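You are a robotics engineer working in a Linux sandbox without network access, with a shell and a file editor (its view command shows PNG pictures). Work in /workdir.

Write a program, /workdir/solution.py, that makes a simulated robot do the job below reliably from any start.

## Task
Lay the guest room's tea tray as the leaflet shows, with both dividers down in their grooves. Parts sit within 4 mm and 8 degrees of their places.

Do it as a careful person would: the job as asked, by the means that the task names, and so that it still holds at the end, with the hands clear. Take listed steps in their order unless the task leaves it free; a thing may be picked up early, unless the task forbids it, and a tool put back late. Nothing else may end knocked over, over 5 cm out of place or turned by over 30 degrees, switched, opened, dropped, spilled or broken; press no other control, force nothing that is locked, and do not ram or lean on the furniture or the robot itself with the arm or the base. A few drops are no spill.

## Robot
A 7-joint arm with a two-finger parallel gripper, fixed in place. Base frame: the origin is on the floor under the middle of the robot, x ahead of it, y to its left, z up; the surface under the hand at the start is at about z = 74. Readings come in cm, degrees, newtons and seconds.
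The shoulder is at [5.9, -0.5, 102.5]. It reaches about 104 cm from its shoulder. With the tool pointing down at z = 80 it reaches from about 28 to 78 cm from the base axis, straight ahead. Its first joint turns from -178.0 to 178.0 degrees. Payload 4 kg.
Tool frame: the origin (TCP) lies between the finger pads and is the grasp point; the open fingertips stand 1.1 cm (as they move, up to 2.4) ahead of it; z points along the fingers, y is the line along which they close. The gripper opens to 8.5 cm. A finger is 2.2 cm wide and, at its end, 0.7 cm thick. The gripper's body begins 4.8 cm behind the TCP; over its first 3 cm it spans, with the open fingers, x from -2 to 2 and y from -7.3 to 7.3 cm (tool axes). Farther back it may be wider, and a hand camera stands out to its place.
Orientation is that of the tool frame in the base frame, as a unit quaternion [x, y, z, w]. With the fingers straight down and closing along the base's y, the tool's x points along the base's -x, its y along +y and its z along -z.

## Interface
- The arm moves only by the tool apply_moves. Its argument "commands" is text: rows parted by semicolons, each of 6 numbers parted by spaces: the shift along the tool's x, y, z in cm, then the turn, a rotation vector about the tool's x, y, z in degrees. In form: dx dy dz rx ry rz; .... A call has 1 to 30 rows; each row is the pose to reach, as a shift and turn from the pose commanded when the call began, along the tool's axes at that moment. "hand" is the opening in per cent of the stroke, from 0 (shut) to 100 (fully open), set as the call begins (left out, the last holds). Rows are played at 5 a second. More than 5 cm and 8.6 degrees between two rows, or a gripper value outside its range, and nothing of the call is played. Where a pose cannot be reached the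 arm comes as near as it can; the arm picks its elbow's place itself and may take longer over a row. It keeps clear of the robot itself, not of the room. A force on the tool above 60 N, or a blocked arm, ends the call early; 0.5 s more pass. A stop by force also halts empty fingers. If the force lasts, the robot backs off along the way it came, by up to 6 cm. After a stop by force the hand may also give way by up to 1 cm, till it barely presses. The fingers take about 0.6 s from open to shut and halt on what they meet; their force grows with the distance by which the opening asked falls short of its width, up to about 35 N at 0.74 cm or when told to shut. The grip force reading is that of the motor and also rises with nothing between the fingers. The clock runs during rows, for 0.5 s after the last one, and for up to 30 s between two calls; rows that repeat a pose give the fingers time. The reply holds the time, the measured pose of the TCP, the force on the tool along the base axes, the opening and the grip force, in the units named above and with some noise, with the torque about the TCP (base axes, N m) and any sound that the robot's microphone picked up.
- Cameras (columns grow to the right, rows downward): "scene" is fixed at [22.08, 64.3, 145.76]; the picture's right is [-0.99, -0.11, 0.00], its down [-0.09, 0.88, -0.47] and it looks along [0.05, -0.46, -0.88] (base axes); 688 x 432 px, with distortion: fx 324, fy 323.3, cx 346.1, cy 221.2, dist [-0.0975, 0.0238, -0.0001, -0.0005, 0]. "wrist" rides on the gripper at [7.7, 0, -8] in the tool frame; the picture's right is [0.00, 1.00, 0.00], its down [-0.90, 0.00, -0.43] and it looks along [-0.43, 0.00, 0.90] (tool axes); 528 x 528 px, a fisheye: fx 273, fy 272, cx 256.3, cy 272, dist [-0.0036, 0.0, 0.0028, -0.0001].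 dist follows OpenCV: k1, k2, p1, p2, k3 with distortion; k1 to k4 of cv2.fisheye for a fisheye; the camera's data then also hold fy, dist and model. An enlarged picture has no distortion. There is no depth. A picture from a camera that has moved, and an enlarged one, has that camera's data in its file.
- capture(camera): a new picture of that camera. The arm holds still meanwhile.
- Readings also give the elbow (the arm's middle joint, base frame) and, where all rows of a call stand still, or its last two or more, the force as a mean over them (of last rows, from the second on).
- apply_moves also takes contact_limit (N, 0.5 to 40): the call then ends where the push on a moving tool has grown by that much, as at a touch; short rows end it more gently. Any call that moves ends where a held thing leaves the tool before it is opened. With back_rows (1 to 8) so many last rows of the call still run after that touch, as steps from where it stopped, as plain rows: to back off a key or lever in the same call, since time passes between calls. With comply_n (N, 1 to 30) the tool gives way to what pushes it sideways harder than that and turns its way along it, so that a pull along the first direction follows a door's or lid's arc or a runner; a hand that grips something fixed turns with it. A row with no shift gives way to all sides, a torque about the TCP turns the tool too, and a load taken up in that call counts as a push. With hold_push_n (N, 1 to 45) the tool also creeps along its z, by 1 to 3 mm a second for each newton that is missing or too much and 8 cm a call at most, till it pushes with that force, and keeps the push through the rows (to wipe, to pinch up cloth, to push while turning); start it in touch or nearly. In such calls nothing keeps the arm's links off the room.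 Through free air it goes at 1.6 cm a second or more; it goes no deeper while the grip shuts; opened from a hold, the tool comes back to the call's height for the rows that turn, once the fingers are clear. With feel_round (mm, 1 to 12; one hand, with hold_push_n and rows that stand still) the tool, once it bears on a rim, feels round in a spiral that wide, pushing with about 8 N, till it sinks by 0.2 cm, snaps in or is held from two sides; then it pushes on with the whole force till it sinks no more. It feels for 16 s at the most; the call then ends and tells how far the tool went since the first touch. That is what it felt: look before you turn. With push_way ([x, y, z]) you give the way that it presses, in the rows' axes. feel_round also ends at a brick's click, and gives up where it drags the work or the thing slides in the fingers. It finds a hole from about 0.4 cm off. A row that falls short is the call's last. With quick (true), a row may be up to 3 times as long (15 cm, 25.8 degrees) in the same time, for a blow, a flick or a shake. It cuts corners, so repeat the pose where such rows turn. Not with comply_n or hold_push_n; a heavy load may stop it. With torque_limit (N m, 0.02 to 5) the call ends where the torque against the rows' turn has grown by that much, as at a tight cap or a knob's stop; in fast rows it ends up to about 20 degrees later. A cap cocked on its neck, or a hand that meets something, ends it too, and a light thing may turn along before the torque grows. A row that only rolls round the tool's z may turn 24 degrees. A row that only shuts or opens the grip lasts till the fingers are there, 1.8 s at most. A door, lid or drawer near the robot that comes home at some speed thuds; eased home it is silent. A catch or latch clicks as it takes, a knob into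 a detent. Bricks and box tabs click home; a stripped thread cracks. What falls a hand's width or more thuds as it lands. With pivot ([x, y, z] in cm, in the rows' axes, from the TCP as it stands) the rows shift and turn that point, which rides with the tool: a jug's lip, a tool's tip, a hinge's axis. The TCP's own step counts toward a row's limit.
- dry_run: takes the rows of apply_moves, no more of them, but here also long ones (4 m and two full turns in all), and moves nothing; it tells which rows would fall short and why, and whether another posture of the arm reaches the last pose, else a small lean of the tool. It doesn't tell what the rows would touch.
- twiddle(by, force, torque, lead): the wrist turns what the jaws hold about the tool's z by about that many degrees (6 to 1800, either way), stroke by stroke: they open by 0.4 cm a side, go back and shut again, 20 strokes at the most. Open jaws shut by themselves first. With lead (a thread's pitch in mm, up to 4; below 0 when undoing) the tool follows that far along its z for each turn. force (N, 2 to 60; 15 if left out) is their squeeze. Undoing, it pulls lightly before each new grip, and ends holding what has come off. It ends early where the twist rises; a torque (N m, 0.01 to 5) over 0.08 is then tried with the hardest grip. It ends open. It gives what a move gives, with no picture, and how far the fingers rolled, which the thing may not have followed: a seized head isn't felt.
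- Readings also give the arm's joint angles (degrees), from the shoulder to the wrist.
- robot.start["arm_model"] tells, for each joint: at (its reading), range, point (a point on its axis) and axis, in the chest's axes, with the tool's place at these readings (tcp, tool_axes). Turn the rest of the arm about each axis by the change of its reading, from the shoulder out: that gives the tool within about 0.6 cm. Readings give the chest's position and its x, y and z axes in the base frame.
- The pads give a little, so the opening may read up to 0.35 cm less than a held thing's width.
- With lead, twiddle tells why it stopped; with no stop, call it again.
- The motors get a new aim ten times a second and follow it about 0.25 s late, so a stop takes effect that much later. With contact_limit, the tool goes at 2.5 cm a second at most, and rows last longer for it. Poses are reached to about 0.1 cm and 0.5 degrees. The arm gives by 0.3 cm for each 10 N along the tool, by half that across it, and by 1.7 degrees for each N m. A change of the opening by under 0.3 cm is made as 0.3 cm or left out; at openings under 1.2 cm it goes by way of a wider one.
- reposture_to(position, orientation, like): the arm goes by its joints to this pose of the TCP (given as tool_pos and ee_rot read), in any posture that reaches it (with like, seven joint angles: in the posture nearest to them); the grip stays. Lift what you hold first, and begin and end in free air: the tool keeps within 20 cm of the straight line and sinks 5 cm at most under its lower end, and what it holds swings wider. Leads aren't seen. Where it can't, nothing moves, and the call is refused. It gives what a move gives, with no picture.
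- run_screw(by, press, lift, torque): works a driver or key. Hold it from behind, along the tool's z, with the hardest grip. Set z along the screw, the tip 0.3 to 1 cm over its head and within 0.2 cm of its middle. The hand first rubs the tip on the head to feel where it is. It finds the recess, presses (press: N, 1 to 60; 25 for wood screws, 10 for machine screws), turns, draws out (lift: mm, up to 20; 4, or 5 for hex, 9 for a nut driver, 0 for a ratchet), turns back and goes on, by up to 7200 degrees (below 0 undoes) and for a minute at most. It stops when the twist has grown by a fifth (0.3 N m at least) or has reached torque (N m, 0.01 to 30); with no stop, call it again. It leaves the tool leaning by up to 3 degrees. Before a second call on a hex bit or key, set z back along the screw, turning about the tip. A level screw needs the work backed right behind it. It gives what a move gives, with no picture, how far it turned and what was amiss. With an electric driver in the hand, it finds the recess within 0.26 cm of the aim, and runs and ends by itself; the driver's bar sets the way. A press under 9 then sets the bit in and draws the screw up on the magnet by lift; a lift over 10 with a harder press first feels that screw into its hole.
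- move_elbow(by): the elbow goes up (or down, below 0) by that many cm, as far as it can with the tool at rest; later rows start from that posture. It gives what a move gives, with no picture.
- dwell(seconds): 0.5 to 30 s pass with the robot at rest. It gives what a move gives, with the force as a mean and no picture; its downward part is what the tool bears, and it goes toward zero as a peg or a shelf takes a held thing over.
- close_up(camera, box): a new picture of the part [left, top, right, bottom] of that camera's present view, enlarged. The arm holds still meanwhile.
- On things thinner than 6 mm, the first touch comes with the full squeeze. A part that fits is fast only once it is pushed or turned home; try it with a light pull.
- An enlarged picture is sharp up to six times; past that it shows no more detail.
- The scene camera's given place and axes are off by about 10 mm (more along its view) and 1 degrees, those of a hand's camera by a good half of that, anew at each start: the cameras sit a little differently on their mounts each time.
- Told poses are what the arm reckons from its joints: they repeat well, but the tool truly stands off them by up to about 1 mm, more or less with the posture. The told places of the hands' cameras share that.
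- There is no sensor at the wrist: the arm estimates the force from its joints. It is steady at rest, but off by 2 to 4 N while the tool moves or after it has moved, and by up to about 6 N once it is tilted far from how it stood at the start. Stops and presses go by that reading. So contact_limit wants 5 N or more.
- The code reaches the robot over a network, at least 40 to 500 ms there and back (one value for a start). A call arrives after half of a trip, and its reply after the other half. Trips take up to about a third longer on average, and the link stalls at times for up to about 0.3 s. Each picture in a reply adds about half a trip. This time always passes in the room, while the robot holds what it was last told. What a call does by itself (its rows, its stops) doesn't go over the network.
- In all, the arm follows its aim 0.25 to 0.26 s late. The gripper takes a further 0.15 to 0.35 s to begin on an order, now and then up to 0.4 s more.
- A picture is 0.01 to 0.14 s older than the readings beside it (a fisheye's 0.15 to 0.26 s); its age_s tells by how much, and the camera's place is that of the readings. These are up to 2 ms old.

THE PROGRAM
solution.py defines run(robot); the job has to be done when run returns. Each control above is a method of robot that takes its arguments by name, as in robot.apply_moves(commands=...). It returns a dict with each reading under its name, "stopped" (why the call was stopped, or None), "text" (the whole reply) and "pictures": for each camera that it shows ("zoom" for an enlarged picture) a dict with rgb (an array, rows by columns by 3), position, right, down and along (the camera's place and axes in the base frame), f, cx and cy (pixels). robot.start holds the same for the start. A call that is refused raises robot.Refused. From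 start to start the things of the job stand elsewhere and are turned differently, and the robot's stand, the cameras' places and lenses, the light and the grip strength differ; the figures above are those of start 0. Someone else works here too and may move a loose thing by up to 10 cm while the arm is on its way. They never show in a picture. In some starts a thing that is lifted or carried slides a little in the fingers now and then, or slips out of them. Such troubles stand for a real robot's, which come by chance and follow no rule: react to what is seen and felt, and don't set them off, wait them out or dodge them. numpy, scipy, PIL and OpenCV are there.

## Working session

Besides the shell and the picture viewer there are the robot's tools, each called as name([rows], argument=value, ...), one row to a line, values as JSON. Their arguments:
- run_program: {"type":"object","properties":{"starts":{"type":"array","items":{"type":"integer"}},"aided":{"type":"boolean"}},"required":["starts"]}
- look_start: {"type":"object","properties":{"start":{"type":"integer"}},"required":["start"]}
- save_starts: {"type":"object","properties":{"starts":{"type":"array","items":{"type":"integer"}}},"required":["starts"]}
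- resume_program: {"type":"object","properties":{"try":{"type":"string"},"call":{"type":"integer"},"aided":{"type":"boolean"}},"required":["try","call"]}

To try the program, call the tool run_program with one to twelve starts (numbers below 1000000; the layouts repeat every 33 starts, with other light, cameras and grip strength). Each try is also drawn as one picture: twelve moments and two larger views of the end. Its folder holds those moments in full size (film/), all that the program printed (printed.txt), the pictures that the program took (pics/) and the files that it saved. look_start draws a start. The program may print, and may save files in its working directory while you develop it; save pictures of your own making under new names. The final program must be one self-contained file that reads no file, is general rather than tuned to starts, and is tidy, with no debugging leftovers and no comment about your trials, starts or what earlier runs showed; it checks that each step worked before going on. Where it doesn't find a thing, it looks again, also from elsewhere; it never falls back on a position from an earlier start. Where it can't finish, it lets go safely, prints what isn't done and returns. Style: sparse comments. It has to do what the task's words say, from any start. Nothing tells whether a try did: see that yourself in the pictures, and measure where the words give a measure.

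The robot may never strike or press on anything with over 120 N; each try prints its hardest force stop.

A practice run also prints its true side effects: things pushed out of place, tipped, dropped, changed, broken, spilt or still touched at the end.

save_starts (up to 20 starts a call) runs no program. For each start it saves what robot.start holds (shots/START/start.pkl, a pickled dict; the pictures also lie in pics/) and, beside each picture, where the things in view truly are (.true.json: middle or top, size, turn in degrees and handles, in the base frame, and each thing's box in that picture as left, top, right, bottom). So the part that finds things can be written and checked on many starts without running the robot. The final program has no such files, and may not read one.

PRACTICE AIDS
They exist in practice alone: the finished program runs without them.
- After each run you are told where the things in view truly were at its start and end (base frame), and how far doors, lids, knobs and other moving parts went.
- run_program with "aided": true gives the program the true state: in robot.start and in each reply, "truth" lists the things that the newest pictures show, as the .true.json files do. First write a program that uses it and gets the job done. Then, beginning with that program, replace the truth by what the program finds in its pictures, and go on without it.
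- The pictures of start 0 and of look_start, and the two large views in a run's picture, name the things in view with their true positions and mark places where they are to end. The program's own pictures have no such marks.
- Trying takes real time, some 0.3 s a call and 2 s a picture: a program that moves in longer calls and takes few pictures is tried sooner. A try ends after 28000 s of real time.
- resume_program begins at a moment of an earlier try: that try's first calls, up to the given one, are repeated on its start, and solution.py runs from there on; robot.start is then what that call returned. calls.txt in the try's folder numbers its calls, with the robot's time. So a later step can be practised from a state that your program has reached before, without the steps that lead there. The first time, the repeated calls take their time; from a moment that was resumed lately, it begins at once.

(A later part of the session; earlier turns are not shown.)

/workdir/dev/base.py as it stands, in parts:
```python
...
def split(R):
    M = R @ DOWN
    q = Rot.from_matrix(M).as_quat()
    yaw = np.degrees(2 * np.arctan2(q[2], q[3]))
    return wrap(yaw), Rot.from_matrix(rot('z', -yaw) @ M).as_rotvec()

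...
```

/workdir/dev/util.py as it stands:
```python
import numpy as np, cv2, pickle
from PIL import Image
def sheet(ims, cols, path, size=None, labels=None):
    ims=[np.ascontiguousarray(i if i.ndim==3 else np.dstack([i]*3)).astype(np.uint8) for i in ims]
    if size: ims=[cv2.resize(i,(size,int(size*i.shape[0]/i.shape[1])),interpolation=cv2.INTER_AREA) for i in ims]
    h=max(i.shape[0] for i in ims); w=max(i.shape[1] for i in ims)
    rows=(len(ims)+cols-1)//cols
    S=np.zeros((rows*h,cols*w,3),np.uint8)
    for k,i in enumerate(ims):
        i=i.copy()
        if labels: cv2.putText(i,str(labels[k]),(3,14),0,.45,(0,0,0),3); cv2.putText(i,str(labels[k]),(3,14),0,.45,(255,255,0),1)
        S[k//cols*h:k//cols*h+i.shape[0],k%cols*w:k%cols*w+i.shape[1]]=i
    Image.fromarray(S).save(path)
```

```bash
        self.arm, self.room, self.planner, self.eyes = arm, room, planner, eyes
        self.part = self.grasp = self.in_hand = self.origin = None

    def pick(self, part, grasp, gap, views):
        arm = self.arm
        arm.grip(grasp.opening(gap))
        above = part.pose @ backed(grasp.pose, 5.5)
        arm.move(self.planner.route(arm.eased(backed(above, 5))) + [above])
        before = part.pose
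        if not self.eyes.refit(part, views + [self.eyes.look(part.pose[:3, 3], 7)]):
            raise Trouble(f'the {part.shape.name} is no longer there')
        shift, angle = offset(part.shape, part.pose, before)
        if shift > .8 or angle > 10:
            raise Trouble(f'the {part.shape.name} lies otherwise than it seemed')
        goal = part.pose @ grasp.pose
        arm.move([backed(goal, 4)])
        arm.move([goal], .5, contact_limit=7)
        arm.grip(grasp.width - SQUEEZE)
        if not arm.squeezes:
            arm.grip(grasp.width - SQUEEZE - .35)
        if not arm.squeezes or abs(arm.opening - grasp.width) > .7:
            arm.grip(grasp.opening(gap))
            raise Trouble(f'the {part.shape.name} was not caught')
        self.in_hand = inv(arm.pose) @ part.pose
        self.in_hand[1, 3] = inv(grasp.pose)[1, 3]
        self.part, self.grasp, self.origin = part, grasp, part.pose
        part.lose()

    def carry(self, poses, pace, **options):
        stopped = self.arm.follow(poses, pace, **options)
        if not self.arm.squeezes:
            part, self.part = self.part, None
            part.lose(apply(self.arm.pose @ self.in_hand, NONE))
            raise Trouble(f'the {part.shape.name} slipped out')
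        return stopped

    def bring(self, goal):
        """Carries the part to a pose in free air."""
        tool = goal @ inv(self.in_hand)
        route = self.planner.route(tool, apply(self.in_hand, self.part.shape.hull))
        if self.carry(route, 2.3) or norm(self.arm.pose[:3, 3] - tool[:3, 3]) > .6:
            raise Trouble('the arm stopped short with its load')

    def look_in_hand(self):
        """Measures how the part sits in the fingers. Gives the view."""
        shape, tool = self.part.shape, self.arm.pose
        view = self.eyes.look(apply(tool @ self.in_hand, -UP), 7.5)
        hiding, best = self.room.hiding(tool[:3, 3]), (0, None)
        pads = pose((tip_ahead(self.grasp.width) - 1) * UP)
        for swing, slide in [(0, 0)] + list(itertools.product((0, 10, -10, 22, -22), (0, .7, 1.4)))[1:]:
            start = raised(tool @ pads @ pose(R=rot('y', swing)) @ inv(pads) @ self.in_hand, -slide)
            T = fit_pose([view], shape, start, hiding, (.6, .5, .4, .3, .2, .15, .1), (.6, .2, .6, 3, 8, 4), tool[:3, :3])
            best = max(best, (edge_support([view], shape, T, hiding)[0], T), key=lambda fit: fit[0])
            if best[0] > .75:
                break
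        if best[0] < .4:
            raise Trouble(f'the {shape.name} cannot be made out in the fingers')
        self.in_hand = inv(tool) @ best[1]
        return view

    def line_up(self, goal, height, in_tray):
        """Holds the part right over its goal, as the camera sees both. Gives the goal as it was seen."""
        seen = goal
        for _ in range(4):
            view = self.look_in_hand()
            held = self.arm.pose @ self.in_hand
            if in_tray:
                tray = self.eyes.tray_in([view], placed(self.part.shape.solids, held))
                if tray is None:
                    raise Trouble('the tray is not where it was')
                seen = tray @ inv(self.room.tray) @ goal
            if self.part.shape is POT:
                seen = seen @ pose(R=rot('z', turn_of(seen[:3, :3].T @ held[:3, :3])[2]))
            shift, angle = offset(self.part.shape, held, raised(seen, height))
            self.carry([raised(seen, height) @ inv(self.in_hand)], .6)
            if shift < .25 and angle < 2:
                break
        return seen

    def lower(self, goal, press):
        """Lowers the part till it stands. Gives how far it stayed above the goal."""
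        tool = goal @ inv(self.in_hand)
        self.carry([raised(tool, .5)], .35, contact_limit=6) or self.carry([raised(tool, -press)], .1, contact_limit=6)
        return self.arm.pose[2, 3] - tool[2, 3]

    def release(self):
        arm, part = self.arm, self.part
        part.pose, self.part = arm.pose @ self.in_hand, None
        arm.grip(self.grasp.opening(TIGHT_GAP))
        self.withdraw()

    def withdraw(self):
        arm = self.arm
        arm.follow([backed(arm.pose, 4), arm.eased(backed(arm.pose, 8))], 1.5)

    def put(self, goal, slot=None):
        height = HOVER + (slot.depth if slot else 0)
        self.bring(raised(goal, height))
        for attempt in range(3):
            seen = self.line_up(goal, height, slot is not None)
            if self.lower(seen, 1.5) < .25 or slot is None:
                break
            if attempt == 2:
                raise Trouble(f'the {slot.name} does not go down')
            self.carry([raised(seen, height) @ inv(self.in_hand)], 1)
        self.release()

    def let_go(self):
        """Ends whatever the hand was doing: a held part is set down where it came from."""
        if self.part is not None:
            try:
                self.bring(raised(self.origin, self.part.shape.rise))
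            except Trouble:
                pass
        if self.part is not None:
            self.arm.follow([raised(self.arm.pose, -12)], .2, contact_limit=6)
            self.release()
        else:
            self.withdraw()


class Job:
    def __init__(self, robot):
        self.arm, self.room = Arm(robot), Room()
        self.planner = Planner(self.arm, self.room)
        self.eyes = Eyes(self.arm, self.room, self.planner)
        self.hands = Hands(self.arm, self.room, self.planner, self.eyes)

    def part_for(self, slot):
        """The loose part that makes for the shortest ways, for this slot and its twin."""
        parts = [p for p in self.room.parts if p.shape is slot.shape and p.slot is None and p.pose is not None]
        slots = [slot] + [s for s in self.room.missing() if s.shape is slot.shape and s is not slot]
        if not parts:
            raise Trouble(f'no {slot.shape.name} was found')
        return min(itertools.permutations(parts), key=lambda order: sum(
            norm(p.pose[:3, 3] - self.room.goal(s)[:3, 3]) ** .9 for p, s in zip(order, slots)))[0]

    def lay(self, slot):
        """Brings a part to the slot, or else to where it can be taken better."""
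        eyes, hands = self.eyes, self.hands
        eyes.find_lost()
        part = self.part_for(slot)
        views = [eyes.view(part.pose[:3, 3], eyes.sides()[0], 21, 17)]
        eyes.follow_tray(views)
        known = len(eyes.lost())
        eyes.check_loose(views[0])
        if len(eyes.lost()) > known:
            raise Trouble('something has been moved')
        cost, grasp, gap, goal = self.planner.into(part, part.pose, slot)
        direct = cost < np.inf
        if not direct:
            cost, grasp, gap, goal = self.planner.stopover(part, slot)
        if grasp is None:
            raise Trouble(f'the {part.shape.name} cannot be taken where it lies')
        hands.pick(part, grasp, gap, views)
        hands.put(goal, slot if direct else None)
        if direct:
            eyes.inspect(part, slot, self.views_of(slot))

    def views_of(self, slot):
        centre = self.room.goal(slot)[:3, 3]
        side = np.clip(self.arm.twist(self.arm.pose), -100, 100)
        return [self.eyes.view(centre, s, 14, 8, 0) for s in (side, side - np.copysign(100, side))]

    def do(self):
        self.eyes.set_up()
        tries = dict.fromkeys(SLOTS, 0)
        while True:
            slot = next((slot for slot in self.room.missing() if tries[slot] < TRIES), None)
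            if slot is None:
                break
            tries[slot] += 1
            try:
                self.lay(slot)
            except Trouble as trouble:
                print(f'{slot.name}: {trouble}')
                self.hands.let_go()


def run(robot):
    job = Job(robot)
    try:
        job.do()
    except Trouble as trouble:
        print(trouble)
    missing = job.room.missing()
    print('Not done: ' + ', '.join(slot.name for slot in missing) if missing else 'The tray is laid.')
E
cat > dev/dbg.py <<'E'


import pickle as _pk, time as _tm, traceback as _tb
_run = run
class _Rec:
    def __init__(s, robot):
        s.r = robot; s.start = robot.start; s.Refused = robot.Refused; s.log = [('start', {}, robot.start)]
    def __getattr__(s, name):
        def f(**kw):
            r = getattr(s.r, name)(**kw)
            q = dict(r); q['pictures'] = {k: dict(p, rgb=cv2.imencode('.png', p['rgb'], [cv2.IMWRITE_PNG_COMPRESSION, 1])[1]) for k, p in r['pictures'].items()}
            s.log.append((name, kw, q))
            if r.get('stopped'): _p('   STOP', r['stopped'], r.get('ft_force'))
            return r
        return f
_state = {'job': None, 'rec': None, 'lines': []}
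def _p(*a):
    j = _state['job']
    _state['lines'].append('%3d %5.0f ' % (len(_state['rec'].log) - 1, j.arm.reading['time'] if j else 0) + ' '.join(str(x) for x in a))
def _f(T, ref=None):
    if T is None: return None
    if ref is not None: T = inv(ref) @ T
    return '[%.2f %.2f %.2f | %.1f %.1f %.1f]' % (*T[:3, 3], *Rotation.from_matrix(T[:3, :3]).as_euler('xyz', degrees=True))
def _wrap(cls, name, after):
    old = getattr(cls, name)
    def new(self, *a, **k):
        t = _tm.process_time(); r = old(self, *a, **k); after(self, r, _tm.process_time() - t, *a); return r
    setattr(cls, name, new)
_es = edge_support
def edge_support(views, shape, T, solids=()):
    r = _es(views, shape, T, solids); _state[shape.name] = '%.2f/%d' % r; _state['last'] = (views, shape, T, solids); return r
_wrap(Job, '__init__', lambda s, r, t, *a: _state.update(job=s))
_wrap(Eyes, 'set_up', lambda s, r, t: _p('setup', _f(s.room.tray), 'mount', _f(s.arm.mount), 'board', _f(s.room.board, s.room.tray), 'rack', _f(s.room.rack, s.room.tray)))
_wrap(Eyes, 'search', lambda s, r, t, sh, *a: _p(' search', sh.name, _f(r, s.room.tray), r is not None and '%.2f %.2f' % (_es(a[0], sh, r, s.room.hiding(r[:3, 3]))[0], colour_support(a[0], sh, r, s.room.hiding(r[:3, 3]))), '%.1fs' % t))
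_wrap(Eyes, 'refit', lambda s, r, t, p, v: (len(v) > 1 or not r) and _p(' refit', p.shape.name, _f(p.pose, s.room.tray), _state[p.shape.name]))
_wrap(Eyes, 'tray_in', lambda s, r, t, *a: _state.update(traymsg='tray %s %s' % (_f(r, s.room.tray), _state['tray'])) or (r is None and _p(_state['traymsg'])))
_wrap(Eyes, 'inspect', lambda s, r, t, p, sl, v: _p(' INSPECT', sl.name, 'OK' if p.slot else 'BAD', _f(p.pose, s.room.goal(sl)), _state[p.shape.name], _state['traymsg']))
def _plan(s, r, t, p, *a):
    if r[1] is None: return _p(' plan none %.1fs' % t)
    A, B = p.pose @ r[1].pose, r[3] @ r[1].pose
    _p(' plan', p.shape.name, 'cost %.0f w %.1f gap %.2f' % (r[0], r[1].width, r[2]), 'lean %.0f %.0f twist %.0f %.0f' % (angle_between(A[:3, 2], -UP), angle_between(B[:3, 2], -UP), s.arm.twist(A), s.arm.twist(B)), 'to', _f(r[3], s.room.tray), '%.1fs' % t)
_wrap(Planner, 'into', lambda s, r, t, p, st, sl: st is p.pose and _plan(s, r, t, p))
_wrap(Planner, 'stopover', _plan)
_wrap(Hands, 'pick', lambda s, r, t, *a: _p(' picked open', s.arm.opening, 'force', s.arm.reading['gripper_force'], 'inhand', _f(s.grasp.pose @ s.in_hand)))
_wrap(Hands, 'look_in_hand', lambda s, r, t: _p(' inhand', _f(s.grasp.pose @ s.in_hand), _state[s.part.shape.name], '%.1fs' % t))
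_wrap(Hands, 'line_up', lambda s, r, t, g, h, i: _p(' lined', _f(s.arm.pose @ s.in_hand, raised(r, h)), _state.get('traymsg')))
_wrap(Hands, 'lower', lambda s, r, t, g, *a: _p(' lowered %.2f' % r, _f(s.arm.pose @ s.in_hand, g), s.arm.reading['ft_force']))
_print = print
def print(*a): _p('***', *a)
def run(robot):
    rec = _state['rec'] = _Rec(robot); _state['lines'].clear()
    try: _run(rec)
    except Exception: _p(_tb.format_exc())
    if not getattr(robot, 'replay', False):
        _pk.dump(rec.log, open('log.pkl', 'wb')); open('trace.txt', 'w').write('\n'.join(_state['lines']) + '\n')
        _print('\n'.join(l for l in _state['lines'] if '***' in l or 'Traceback' in l or 'BAD' in l)[-700:])
E
cat > dev/build.sh <<'E'
#!/bin/bash
cd /workdir; cat dev/p[0-9]_*.py > solution.py
[ "$1" = final ] || cat dev/dbg.py >> solution.py
[ -n "$2" ] && cat $2 >> solution.py
python3 -m py_compile solution.py && wc -l solution.py
E
chmod +x dev/build.sh; dev/build.sh
cat > /tmp/t3.py <<'E'
import sys,time,json; sys.path.insert(0,'/workdir/dev')
from data import *
N={'divider':DIVIDER,'small cup':CUP,'milk pot':POT,'biscuit carton':BISCUIT,'tea stick carton':TEA,'coffee stick carton':COFFEE,'sugar stick carton':SUGAR}
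class R: pass
for s in map(int,sys.argv[1:]):
    r=R(); r.start=pickle.load(open(f'/workdir/shots/{s}/start.pkl','rb'))
    th={}
    for c in('scene','wrist'):
        for t in json.load(open(f'/workdir/shots/{s}/pics/000_{c}.true.json'))['things']: th[(t['name'],tuple(t['centre']))]=t
    th=list(th.values())
    if s in STARTS: th=pickle.load(open(f'/workdir/runs/005_start{s}/log.pkl','rb'))[-1]
    j=Job(r); room=j.room; tr=[t for t in th if t['name']=='tea tray'][0]
    room.tray=pose([*tr['centre'][:2],74.9],rot('z',tr['yaw'])); room.board=room.tray@pose((0,-2.5,0)); room.rack=room.tray@pose((-22.5,7.5,0))
    for t in th:
        if t['name'] in N:
            p=[p for p in room.parts if p.shape is N[t['name']] and p.pose is None][0]; p.pose=truth_pose(t)
            if p.shape in(BISCUIT,POT): p.pose=resting(p.shape,p.pose[:3,:3],p.pose[:3,3],74.9)
            if t['tilt']>60: p.pose=p.pose@pose(R=rot('y',90)); print(t)
    o=[]
    for sl in SLOTS:
        try: p=j.part_for(sl)
        except Trouble: continue
        t0=time.time(); c,g,gap,goal=j.planner.into(p,p.pose,sl); tag=''
        if g is None: c,g,gap,goal=j.planner.stopover(p,sl); tag='STOP'
        if g is None: o.append(sl.shape.name[:3]+' NONE')
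        else:
            A,B=p.pose@g.pose,goal@g.pose
            o.append('%s%s %.0f w%.1f l%.0f,%.0f'%(sl.shape.name[:3],tag,c,g.width,angle_between(A[:3,2],-UP),angle_between(B[:3,2],-UP))+(' %.1fs'%(time.time()-t0) if time.time()-t0>1 else ''))
        p.pose=room.goal(sl); p.slot=sl
    print(s,' | '.join(o))
E
python3 /tmp/t3.py 0 1 2 3 4 5 6 7 8 9 10 11 12 13 14 15
```

```text
1485 solution.py
0 div 28 w5.6 l0,0 | div 28 w5.6 l0,0 | tea 19 w3.4 l0,0 | cof 2 w4.6 l0,0 | sug 2 w4.6 l0,0 | mil 12 w3.8 l0,0 | mil 0 w3.8 l0,0 | bis 3 w3.0 l0,0 | bis 11 w6.2 l0,0 | cup 1 w5.7 l0,0 | cup 1 w5.7 l0,0
1 div 28 w5.6 l0,0 | div 28 w5.6 l0,0 | tea 1 w4.6 l0,0 | cof 3 w4.6 l0,0 | sug 1 w4.6 l0,0 | mil 11 w3.8 l8,8 | mil 0 w3.8 l0,0 | bis 4 w3.0 l0,0 | bis 7 w6.2 l0,0 | cup 7 w5.7 l0,0 | cup 1 w5.7 l0,0
2 div 28 w5.6 l0,0 | div 28 w5.6 l0,0 | tea 3 w4.6 l0,0 | cof 1 w4.6 l0,0 | sug 1 w4.6 l0,0 | mil 0 w3.8 l0,0 | mil 0 w3.8 l0,0 | bis 4 w3.0 l0,0 | bis 9 w6.2 l0,0 | cup 6 w5.7 l0,0 | cup 1 w5.7 l0,0
3 div 28 w5.6 l0,0 | div 28 w5.6 l0,0 | tea 0 w4.6 l0,0 | cof 3 w4.6 l0,0 | sug 2 w4.6 l0,0 | mil 0 w3.8 l0,0 | mil 0 w3.8 l0,0 | bis 4 w3.0 l0,0 | bis 7 w6.2 l0,0 | cup 7 w5.7 l0,0 | cup 7 w5.7 l0,0
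4 div 28 w5.6 l0,0 | div 28 w5.6 l0,0 | tea 3 w4.6 l0,0 | cof 2 w4.6 l0,0 | sug 1 w4.6 l0,0 | mil 0 w3.8 l0,0 | mil 0 w3.8 l0,0 | bis 3 w3.0 l0,0 | bis 9 w6.2 l0,0 | cup 0 w5.7 l0,0 | cup 4 w5.7 l0,0
{'name': 'coffee stick carton', 'centre': [28.1, 67.0, 75.7], 'size': [3.4, 4.6, 8.8], 'yaw': 115.0, 'tilt': 90, 'foot_top_z': [74.0, 77.4]}
5 div 28 w5.6 l0,0 | div 28 w5.6 l0,0 | tea 1 w4.6 l0,0 | cofSTOP 489 w4.6 l8,8 2.8s | sug 4 w4.6 l0,0 | mil 0 w3.8 l0,0 | mil 0 w3.8 l0,0 | bis 3 w3.0 l0,0 | bis 10 w6.2 l0,0 | cup 6 w5.7 l0,0 | cup 2 w5.7 l0,0
6 div 28 w5.6 l0,0 | div 28 w5.6 l0,0 | tea 1 w4.6 l0,0 | cof 2 w4.6 l0,0 | sug 0 w4.6 l0,0 | mil 0 w3.8 l0,0 | mil 0 w3.8 l0,0 | bis 40 w3.0 l0,0 | bis 8 w6.2 l0,0 | cup 7 w5.7 l0,0 | cup 18 w5.7 l8,8
7 div 28 w5.6 l0,0 | div 28 w5.6 l0,0 | tea 2 w4.6 l0,0 | cofSTOP 39 w3.4 l23,23 4.5s | sug 2 w4.6 l0,0 | mil 0 w3.8 l0,0 | mil 0 w3.8 l0,0 | bis 4 w3.0 l0,0 | bis 10 w6.2 l0,0 | cup 3 w5.7 l0,0 | cup 28 w5.7 l8,8
8 div 28 w5.6 l0,0 | div 28 w5.6 l0,0 | tea 2 w4.6 l0,0 | cof 2 w4.6 l0,0 | sug 3 w4.6 l0,0 | mil 0 w3.8 l0,0 | mil 0 w3.8 l0,0 | bis 2 w3.0 l0,0 | bis 9 w6.2 l0,0 | cup 6 w5.7 l0,0 | cup 54 w5.7 l23,23
9 div 28 w5.6 l0,0 | div 42 w5.6 l8,8 | tea 2 w4.6 l0,0 | cof 40 w4.6 l23,23 | sug 2 w4.6 l0,0 | mil 0 w3.8 l0,0 | mil 0 w3.8 l0,0 | bis 2 w3.0 l0,0 | bisSTOP 58 w3.0 l30,30 6.5s | cup 2 w5.7 l0,0 | cup 12 w5.7 l8,8
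10 div 48 w0.4 l0,0 | div 41 w0.4 l0,0 | tea 30 w3.4 l8,8 | cof 0 w4.6 l0,0 | sug 10 w4.6 l8,8 | mil 0 w3.8 l0,0 | mil 9 w3.8 l8,8 | bis 3 w3.0 l0,0 | bis 8 w6.2 l0,0 | cup 7 w5.7 l0,0 | cup 58 w5.7 l30,30
11 div 28 w5.6 l0,0 | div 28 w5.6 l0,0 | tea 17 w4.6 l0,0 | cof 1 w4.6 l0,0 | sug 4 w4.6 l0,0 | mil 0 w3.8 l0,0 | mil 0 w3.8 l0,0 | bis 5 w3.0 l0,0 | bis 7 w6.2 l0,0 | cup 7 w5.7 l0,0 | cup 3 w5.7 l0,0
12 div 57 w0.4 l8,8 | div 50 w0.4 l8,8 | tea 1 w4.6 l0,0 | cof 2 w4.6 l0,0 | sug 0 w4.6 l0,0 | mil 0 w3.8 l0,0 | mil 0 w3.8 l0,0 | bis 5 w3.0 l0,0 | bis 8 w6.2 l0,0 | cup 7 w5.7 l0,0 | cup 17 w5.7 l8,8
13 div 48 w0.4 l0,0 | div 41 w0.4 l0,0 | tea 3 w4.6 l0,0 | cof 3 w4.6 l0,0 | sug 1 w4.6 l0,0 | mil 0 w3.8 l0,0 | mil 0 w3.8 l0,0 | bis 2 w3.0 l0,0 | bis 10 w6.2 l0,0 | cup 5 w5.7 l0,0 | cup 21 w5.7 l8,8
14 div 28 w5.6 l0,0 | div 41 w0.4 l0,0 | tea 11 w4.6 l8,8 | cof 2 w4.6 l0,0 | sug 3 w4.6 l0,0 | mil 0 w3.8 l0,0 | mil 1 w3.8 l0,0 | bis 5 w3.0 l0,0 | bis 11 w6.2 l0,0 | cup 6 w5.7 l0,0 | cup 4 w5.7 l0,0
15 div 28 w5.6 l0,0 | div 28 w5.6 l0,0 | tea 11 w4.6 l8,8 | cof 1 w4.6 l0,0 | sug 39 w4.6 l23,23 | mil 0 w3.8 l0,0 | mil 0 w3.8 l0,0 | bis 4 w3.0 l0,0 | bis 8 w6.2 l0,0 | cup 6 w5.7 l0,0 | cup 3 w5.7 l0,0
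```

run_program(starts=[0,2,10])

```text
start 0: the program ran to its end; ended at 3255 s after 1550 calls; force stops 0; side effects: none; picture: runs/007_start0/film.png
truly, at the start (base frame, cm): divider middle [25.6, 57.1, 78.0], turned -45.0 degrees; small cup middle [16.9, 47.0, 78.1], turned 130.0 degrees; milk pot middle [30.0, 62.4, 76.2], turned -114.0 degrees; biscuit carton middle [18.1, 63.8, 75.8], turned 60.0 degrees; divider middle [28.1, 54.6, 78.0], turned -45.0 degrees; small cup middle [60.5, 22.0, 78.1], turned -75.0 degrees; milk pot middle [43.9, 8.4, 76.2], turned 64.0 degrees; biscuit carton middle [52.0, 4.0, 75.8], turned 94.0 degrees; tea stick carton middle [57.2, 9.1, 79.3], turned 23.0 degrees; coffee stick carton middle [12.2, 57.5, 79.3], turned -50.0 degrees; sugar stick carton middle [54.2, 16.5, 79.3], turned 57.0 degrees; tea tray middle [37.5, 34.6, 77.4], turned -45.0 degrees; blue work board middle [35.7, 32.9, 75.4], turned -45.0 degrees
truly, at the end (base frame, cm): divider middle [27.1, 55.6, 77.1], turned -72.0 degrees; small cup middle [17.0, 46.9, 78.1], turned 132.0 degrees; milk pot middle [33.0, 47.5, 77.0], turned -175.0 degrees; biscuit carton middle [32.4, 32.8, 76.8], turned 45.0 degrees; divider middle [30.6, 52.3, 76.2], turned 135.0 degrees; small cup middle [60.8, 22.0, 78.1], turned -70.0 degrees; milk pot middle [50.5, 29.9, 77.0], turned 80.0 degrees; biscuit carton middle [35.7, 29.5, 76.8], turned 44.0 degrees; tea stick carton middle [57.6, 8.8, 79.3], turned 23.0 degrees; coffee stick carton middle [41.7, 38.9, 81.3], turned -45.0 degrees; sugar stick carton middle [54.5, 17.1, 79.3], turned 56.0 degrees; towel middle [80.6, 25.0, 76.4], its own corners [[85.0, 35.2, 74.3], [90.0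, 25.0, 74.3], [82.2, 12.7, 76.9], [74.5, 33.0, 74.5]], 24% lying open; tea tray middle [37.5, 34.7, 77.4], turned -45.0 degrees; blue work board middle [35.7, 32.9, 75.4], turned -45.0 degrees; tea tray leaflet middle [60.0, 55.2, 87.3], turned -41.0 degrees

start 2: the program ran to its end; ended at 2478 s after 1113 calls; force stops 0; side effects: none; picture: runs/007_start2/film.png
truly, at the start (base frame, cm): divider middle [29.1, 53.6, 78.0], turned -45.0 degrees; small cup middle [9.3, 39.6, 78.1], turned 10.0 degrees; milk pot middle [15.6, 60.5, 76.2], turned 70.0 degrees; biscuit carton middle [10.4, 56.7, 75.6], turned -45.0 degrees; divider middle [31.7, 51.1, 78.0], turned -45.0 degrees; small cup middle [65.8, 21.9, 78.1], turned -37.0 degrees; milk pot middle [45.3, 2.8, 76.2], turned -86.0 degrees; biscuit carton middle [53.7, 0.7, 75.8], turned 58.0 degrees; tea stick carton middle [59.2, 9.7, 79.3], turned -13.0 degrees; coffee stick carton middle [24.3, 62.3, 79.3], turned -156.0 degrees; sugar stick carton middle [65.3, 6.7, 79.3], turned -62.0 degrees; tea tray middle [41.0, 31.1, 77.4], turned -45.0 degrees; blue work board middle [39.2, 29.3, 75.4], turned -45.0 degrees; tea tray leaflet middle [57.3, 54.9, 87.3], turned -46.0 degrees
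truly, at the end (base frame, cm): divider middle [30.5, 52.1, 77.1], turned -49.0 degrees; small cup middle [8.4, 39.1, 78.1], turned 12.0 degrees; milk pot middle [36.4, 44.1, 77.0], turned 40.0 degrees; biscuit carton middle [35.9, 29.3, 76.8], turned -135.0 degrees; divider middle [34.1, 48.6, 76.2], turned 135.0 degrees; small cup middle [57.6, 21.2, 77.5], turned -78.0 degrees; milk pot middle [53.9, 26.6, 77.0], turned -60.0 degrees; biscuit carton middle [39.2, 25.9, 76.8], turned 45.0 degrees; tea stick carton middle [59.9, 9.3, 79.3], turned -14.0 degrees; coffee stick carton middle [45.3, 35.0, 81.3], turned 136.0 degrees; sugar stick carton middle [48.8, 31.4, 81.3], turned -45.0 degrees; tea tray middle [41.1, 31.1, 77.4], turned -45.0 degrees; blue work board middle [39.3, 29.4, 75.4], turned -45.0 degrees; towel middle [84.2, 21.5, 76.4], its own corners [[88.5, 31.7, 74.3], [93.5, 21.5, 74.3], [85.7, 9.2, 76.9], [78.0, 29.5, 74.5]], 24% lying open; tea tray leaflet middle [57.3, 54.9, 87.3], turned -46.0 degrees

start 10: the program ran to its end; ended at 1610 s after 878 calls; force stops 0; side effects: none; picture: runs/007_start10/film.png
truly, at the start (base frame, cm): divider middle [46.8, 57.1, 78.0], turned -45.0 degrees; small cup middle [32.6, 41.4, 78.1], turned -13.0 degrees; milk pot middle [41.9, 28.7, 76.2], turned -128.0 degrees; biscuit carton middle [25.0, 55.9, 75.8], turned -127.0 degrees; divider middle [49.4, 54.6, 78.0], turned -45.0 degrees; small cup middle [88.3, 17.0, 78.1], turned -108.0 degrees; milk pot middle [66.6, 10.6, 76.2], turned 22.0 degrees; biscuit carton middle [74.9, 4.3, 75.8], turned -7.0 degrees; tea stick carton middle [78.3, 12.4, 79.3], turned -72.0 degrees; coffee stick carton middle [42.1,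 48.4, 79.3], turned 149.0 degrees; sugar stick carton middle [71.1, 16.6, 79.3], turned -39.0 degrees; blue work board middle [56.9, 32.9, 75.4], turned -45.0 degrees; tea tray middle [58.7, 34.6, 77.4], turned -45.0 degrees
truly, at the end (base frame, cm): divider middle [47.0, 54.6, 77.1], turned -143.0 degrees; small cup middle [74.6, 13.6, 77.0], turned -40.0 degrees; milk pot middle [54.1, 47.4, 77.0], turned -129.0 degrees; biscuit carton middle [53.5, 32.8, 76.8], turned -135.0 degrees; divider middle [53.2, 52.8, 76.9], turned 135.0 degrees; small cup middle [69.1, 21.2, 78.0], turned -164.0 degrees; milk pot middle [71.6, 29.9, 77.0], turned 36.0 degrees; biscuit carton middle [56.9, 29.4, 76.8], turned 45.0 degrees; tea stick carton middle [59.0, 42.4, 81.3], turned -45.0 degrees; coffee stick carton middle [62.8, 38.8, 81.3], turned 135.0 degrees; sugar stick carton middle [66.5, 35.0, 81.3], turned -45.0 degrees; tea tray middle [58.7, 34.7, 77.4], turned -45.0 degrees; blue work board middle [56.9, 32.9, 75.4], turned -45.0 degrees
```

```bash
cd /workdir; wc -l runs/007_*/trace.txt; cut -c1-190 runs/007_start0/trace.txt | head -75
```

```text
wc: 'runs/007_*/trace.txt': No such file or directory
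cut: runs/007_start0/trace.txt: No such file or directory
```

```bash
cd /workdir; ls -la --time-style=full-iso runs/007_start0 runs/007_start10 | head -30; cat runs/007_start0/printed.txt | tail -20; ls runs/007_start0/pics | wc -l; ls -la --time-style=full-iso solution.py; du -sh runs/007*
```

```text
runs/007_start0:
total 1668
drwxr-xr-x  4 agent agent    4096 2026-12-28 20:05:37.358864505 +0000 .
drwxr-xr-x 17 agent agent    4096 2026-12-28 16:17:53.062442021 +0000 ..
-rw-r--r--  1 agent agent   37463 1970-01-01 00:00:00.000000000 +0000 calls.txt
drwxr-xr-x  2 agent agent    4096 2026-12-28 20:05:37.026864495 +0000 film
-rw-r--r--  1 agent agent 1541426 1970-01-01 00:00:00.000000000 +0000 film.png
drwxr-xr-x  2 agent agent   36864 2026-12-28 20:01:34.262770522 +0000 pics
-rw-r--r--  1 agent agent       0 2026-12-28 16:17:52.558326434 +0000 printed.txt
-rw-r--r--  1 agent agent   69555 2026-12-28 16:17:52.031555664 +0000 solution.py

runs/007_start10:
total 1632
drwxr-xr-x  4 agent agent    4096 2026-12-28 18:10:47.662651484 +0000 .
drwxr-xr-x 17 agent agent    4096 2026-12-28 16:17:53.062442021 +0000 ..
-rw-r--r--  1 agent agent   20480 1970-01-01 00:00:00.000000000 +0000 calls.txt
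drwxr-xr-x  2 agent agent    4096 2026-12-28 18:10:47.590651481 +0000 film
-rw-r--r--  1 agent agent 1540503 1970-01-01 00:00:00.000000000 +0000 film.png
drwxr-xr-x  2 agent agent   20480 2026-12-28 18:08:21.044779050 +0000 pics
-rw-r--r--  1 agent agent       0 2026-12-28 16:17:52.815724210 +0000 printed.txt
-rw-r--r--  1 agent agent   69555 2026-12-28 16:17:52.296182803 +0000 solution.py
816
-rw-r--r-- 1 agent agent 69555 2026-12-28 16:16:25.646439318 +0000 solution.py
173M	runs/007_start0
93M	runs/007_start10
107M	runs/007_start2
```

```bash
cd /workdir; cat runs/007_start0/pics/$(ls runs/007_start0/pics | grep zoom.json | head -1); cat > dev/pics.py <<'E'
import sys,glob,os; sys.path.insert(0,'/workdir/dev')
from util import *
run,a,b=sys.argv[1],int(sys.argv[2]),int(sys.argv[3]); size=int(sys.argv[4]) if len(sys.argv)>4 else 240
F=sorted(glob.glob(f'/workdir/runs/{run}/pics/*_zoom.png'),key=lambda f:int(os.path.basename(f).split('_')[0]))
F=[f for f in F if a<=int(os.path.basename(f).split('_')[0])<=b][:int(sys.argv[5]) if len(sys.argv)>5 else 32]
sheet([np.array(Image.open(f).convert('RGB')) for f in F],1920//size,'/tmp/a.png',size,[os.path.basename(f).split('_')[0] for f in F])
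E
python3 dev/pics.py 007_start0 0 200; head -70 runs/007_start0/calls.txt | awk '{printf "%s:%s:%s ",$1,$2,substr($4,1,1)}'
```

```text
{"position": [33.81, 16.91, 112.12], "right": [-0.0001, 1.0, -0.0004], "down": [0.901, 0.0002, 0.434], "along": [0.434, -0.0004, -0.901], "f": 123.1, "cx": 263.8, "cy": 263.8, "age_s": 0.204}1:0.2:c 2:3.1:a 3:3.4:c 4:7.4:a 5:7.8:c 6:11.0:a 7:11.3:c 8:14.5:a 9:14.8:c 10:18.9:a 11:19.2:c 12:23.1:a 13:23.4:c 14:26.4:a 15:26.8:c 16:30.0:a 17:30.3:c 18:38.9:a 19:39.3:c 20:41.1:a 21:47.0:a 22:47.3:c 23:48.7:a 24:51.5:a 25:53.1:a 26:57.2:a 27:57.5:c 28:58.9:a 29:62.3:a 30:64.2:a 31:66.3:a 32:66.6:c 33:68.0:a 34:71.4:a 35:73.4:a 36:75.4:a 37:75.8:c 38:77.2:a 39:80.6:a 40:82.8:a 41:86.6:a 42:93.1:a 43:94.5:a 44:96.7:a 45:99.0:a 46:99.3:c 47:101.1:a 48:103.5:a 49:103.8:c 50:105.2:a 51:108.1:a 52:109.7:a 53:113.7:a 54:114.0:c 55:115.4:a 56:118.8:a 57:120.8:a 58:122.8:a 59:123.1:c 60:124.6:a 61:128.0:a 62:130.0:a 63:132.0:a 64:132.3:c 65:133.7:a 66:137.1:a 67:138.9:a 68:142.7:a 69:149.2:a 70:150.4:a 
```

View /tmp/a.png

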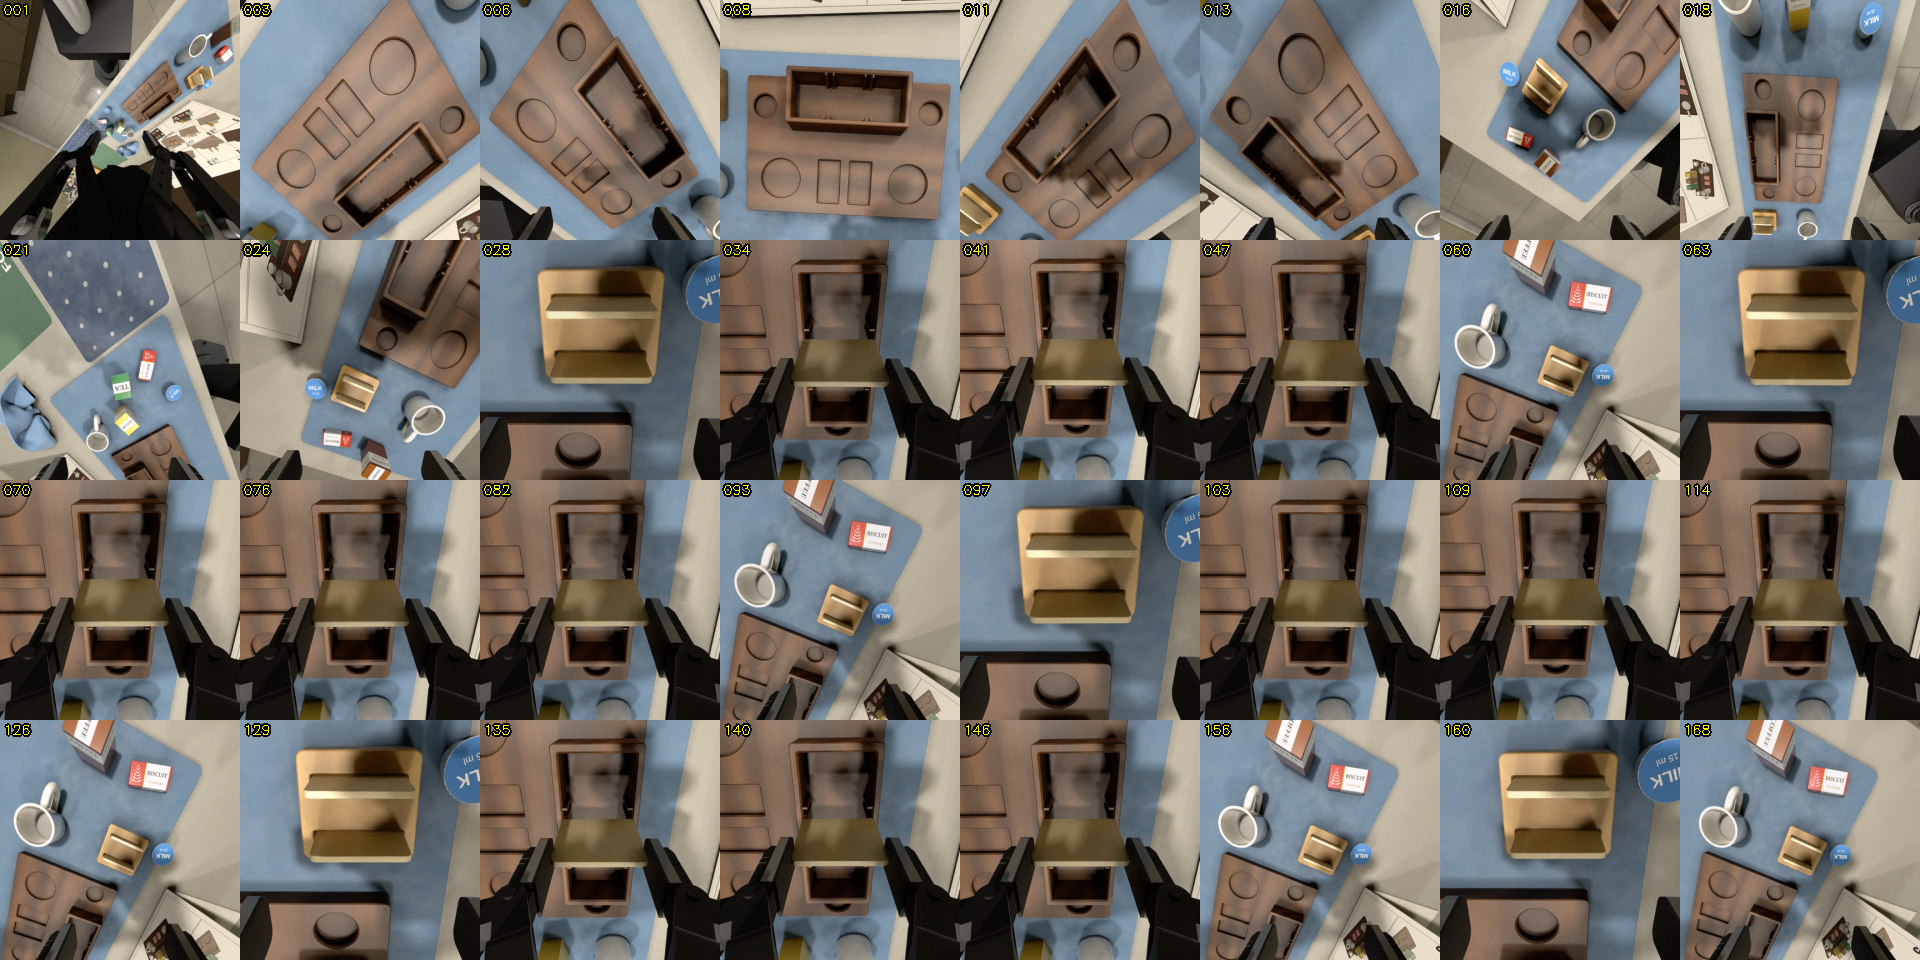

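```bash
cd /workdir; ls runs/007_start0/pics | sort -n | tail -1; python3 - <<'E'
import sys,glob,os; sys.path.insert(0,'/workdir/dev')
from util import *
F=sorted(glob.glob(f'/workdir/runs/007_start0/pics/*_zoom.png'),key=lambda f:int(os.path.basename(f).split('_')[0]))
F=F[len(F)*4//10::5][:50]
sheet([np.array(Image.open(f).convert('RGB')) for f in F],10,'/tmp/a.png',192,[os.path.basename(f).split('_')[0] for f in F])
E
```

```text
1618_zoom.png
```

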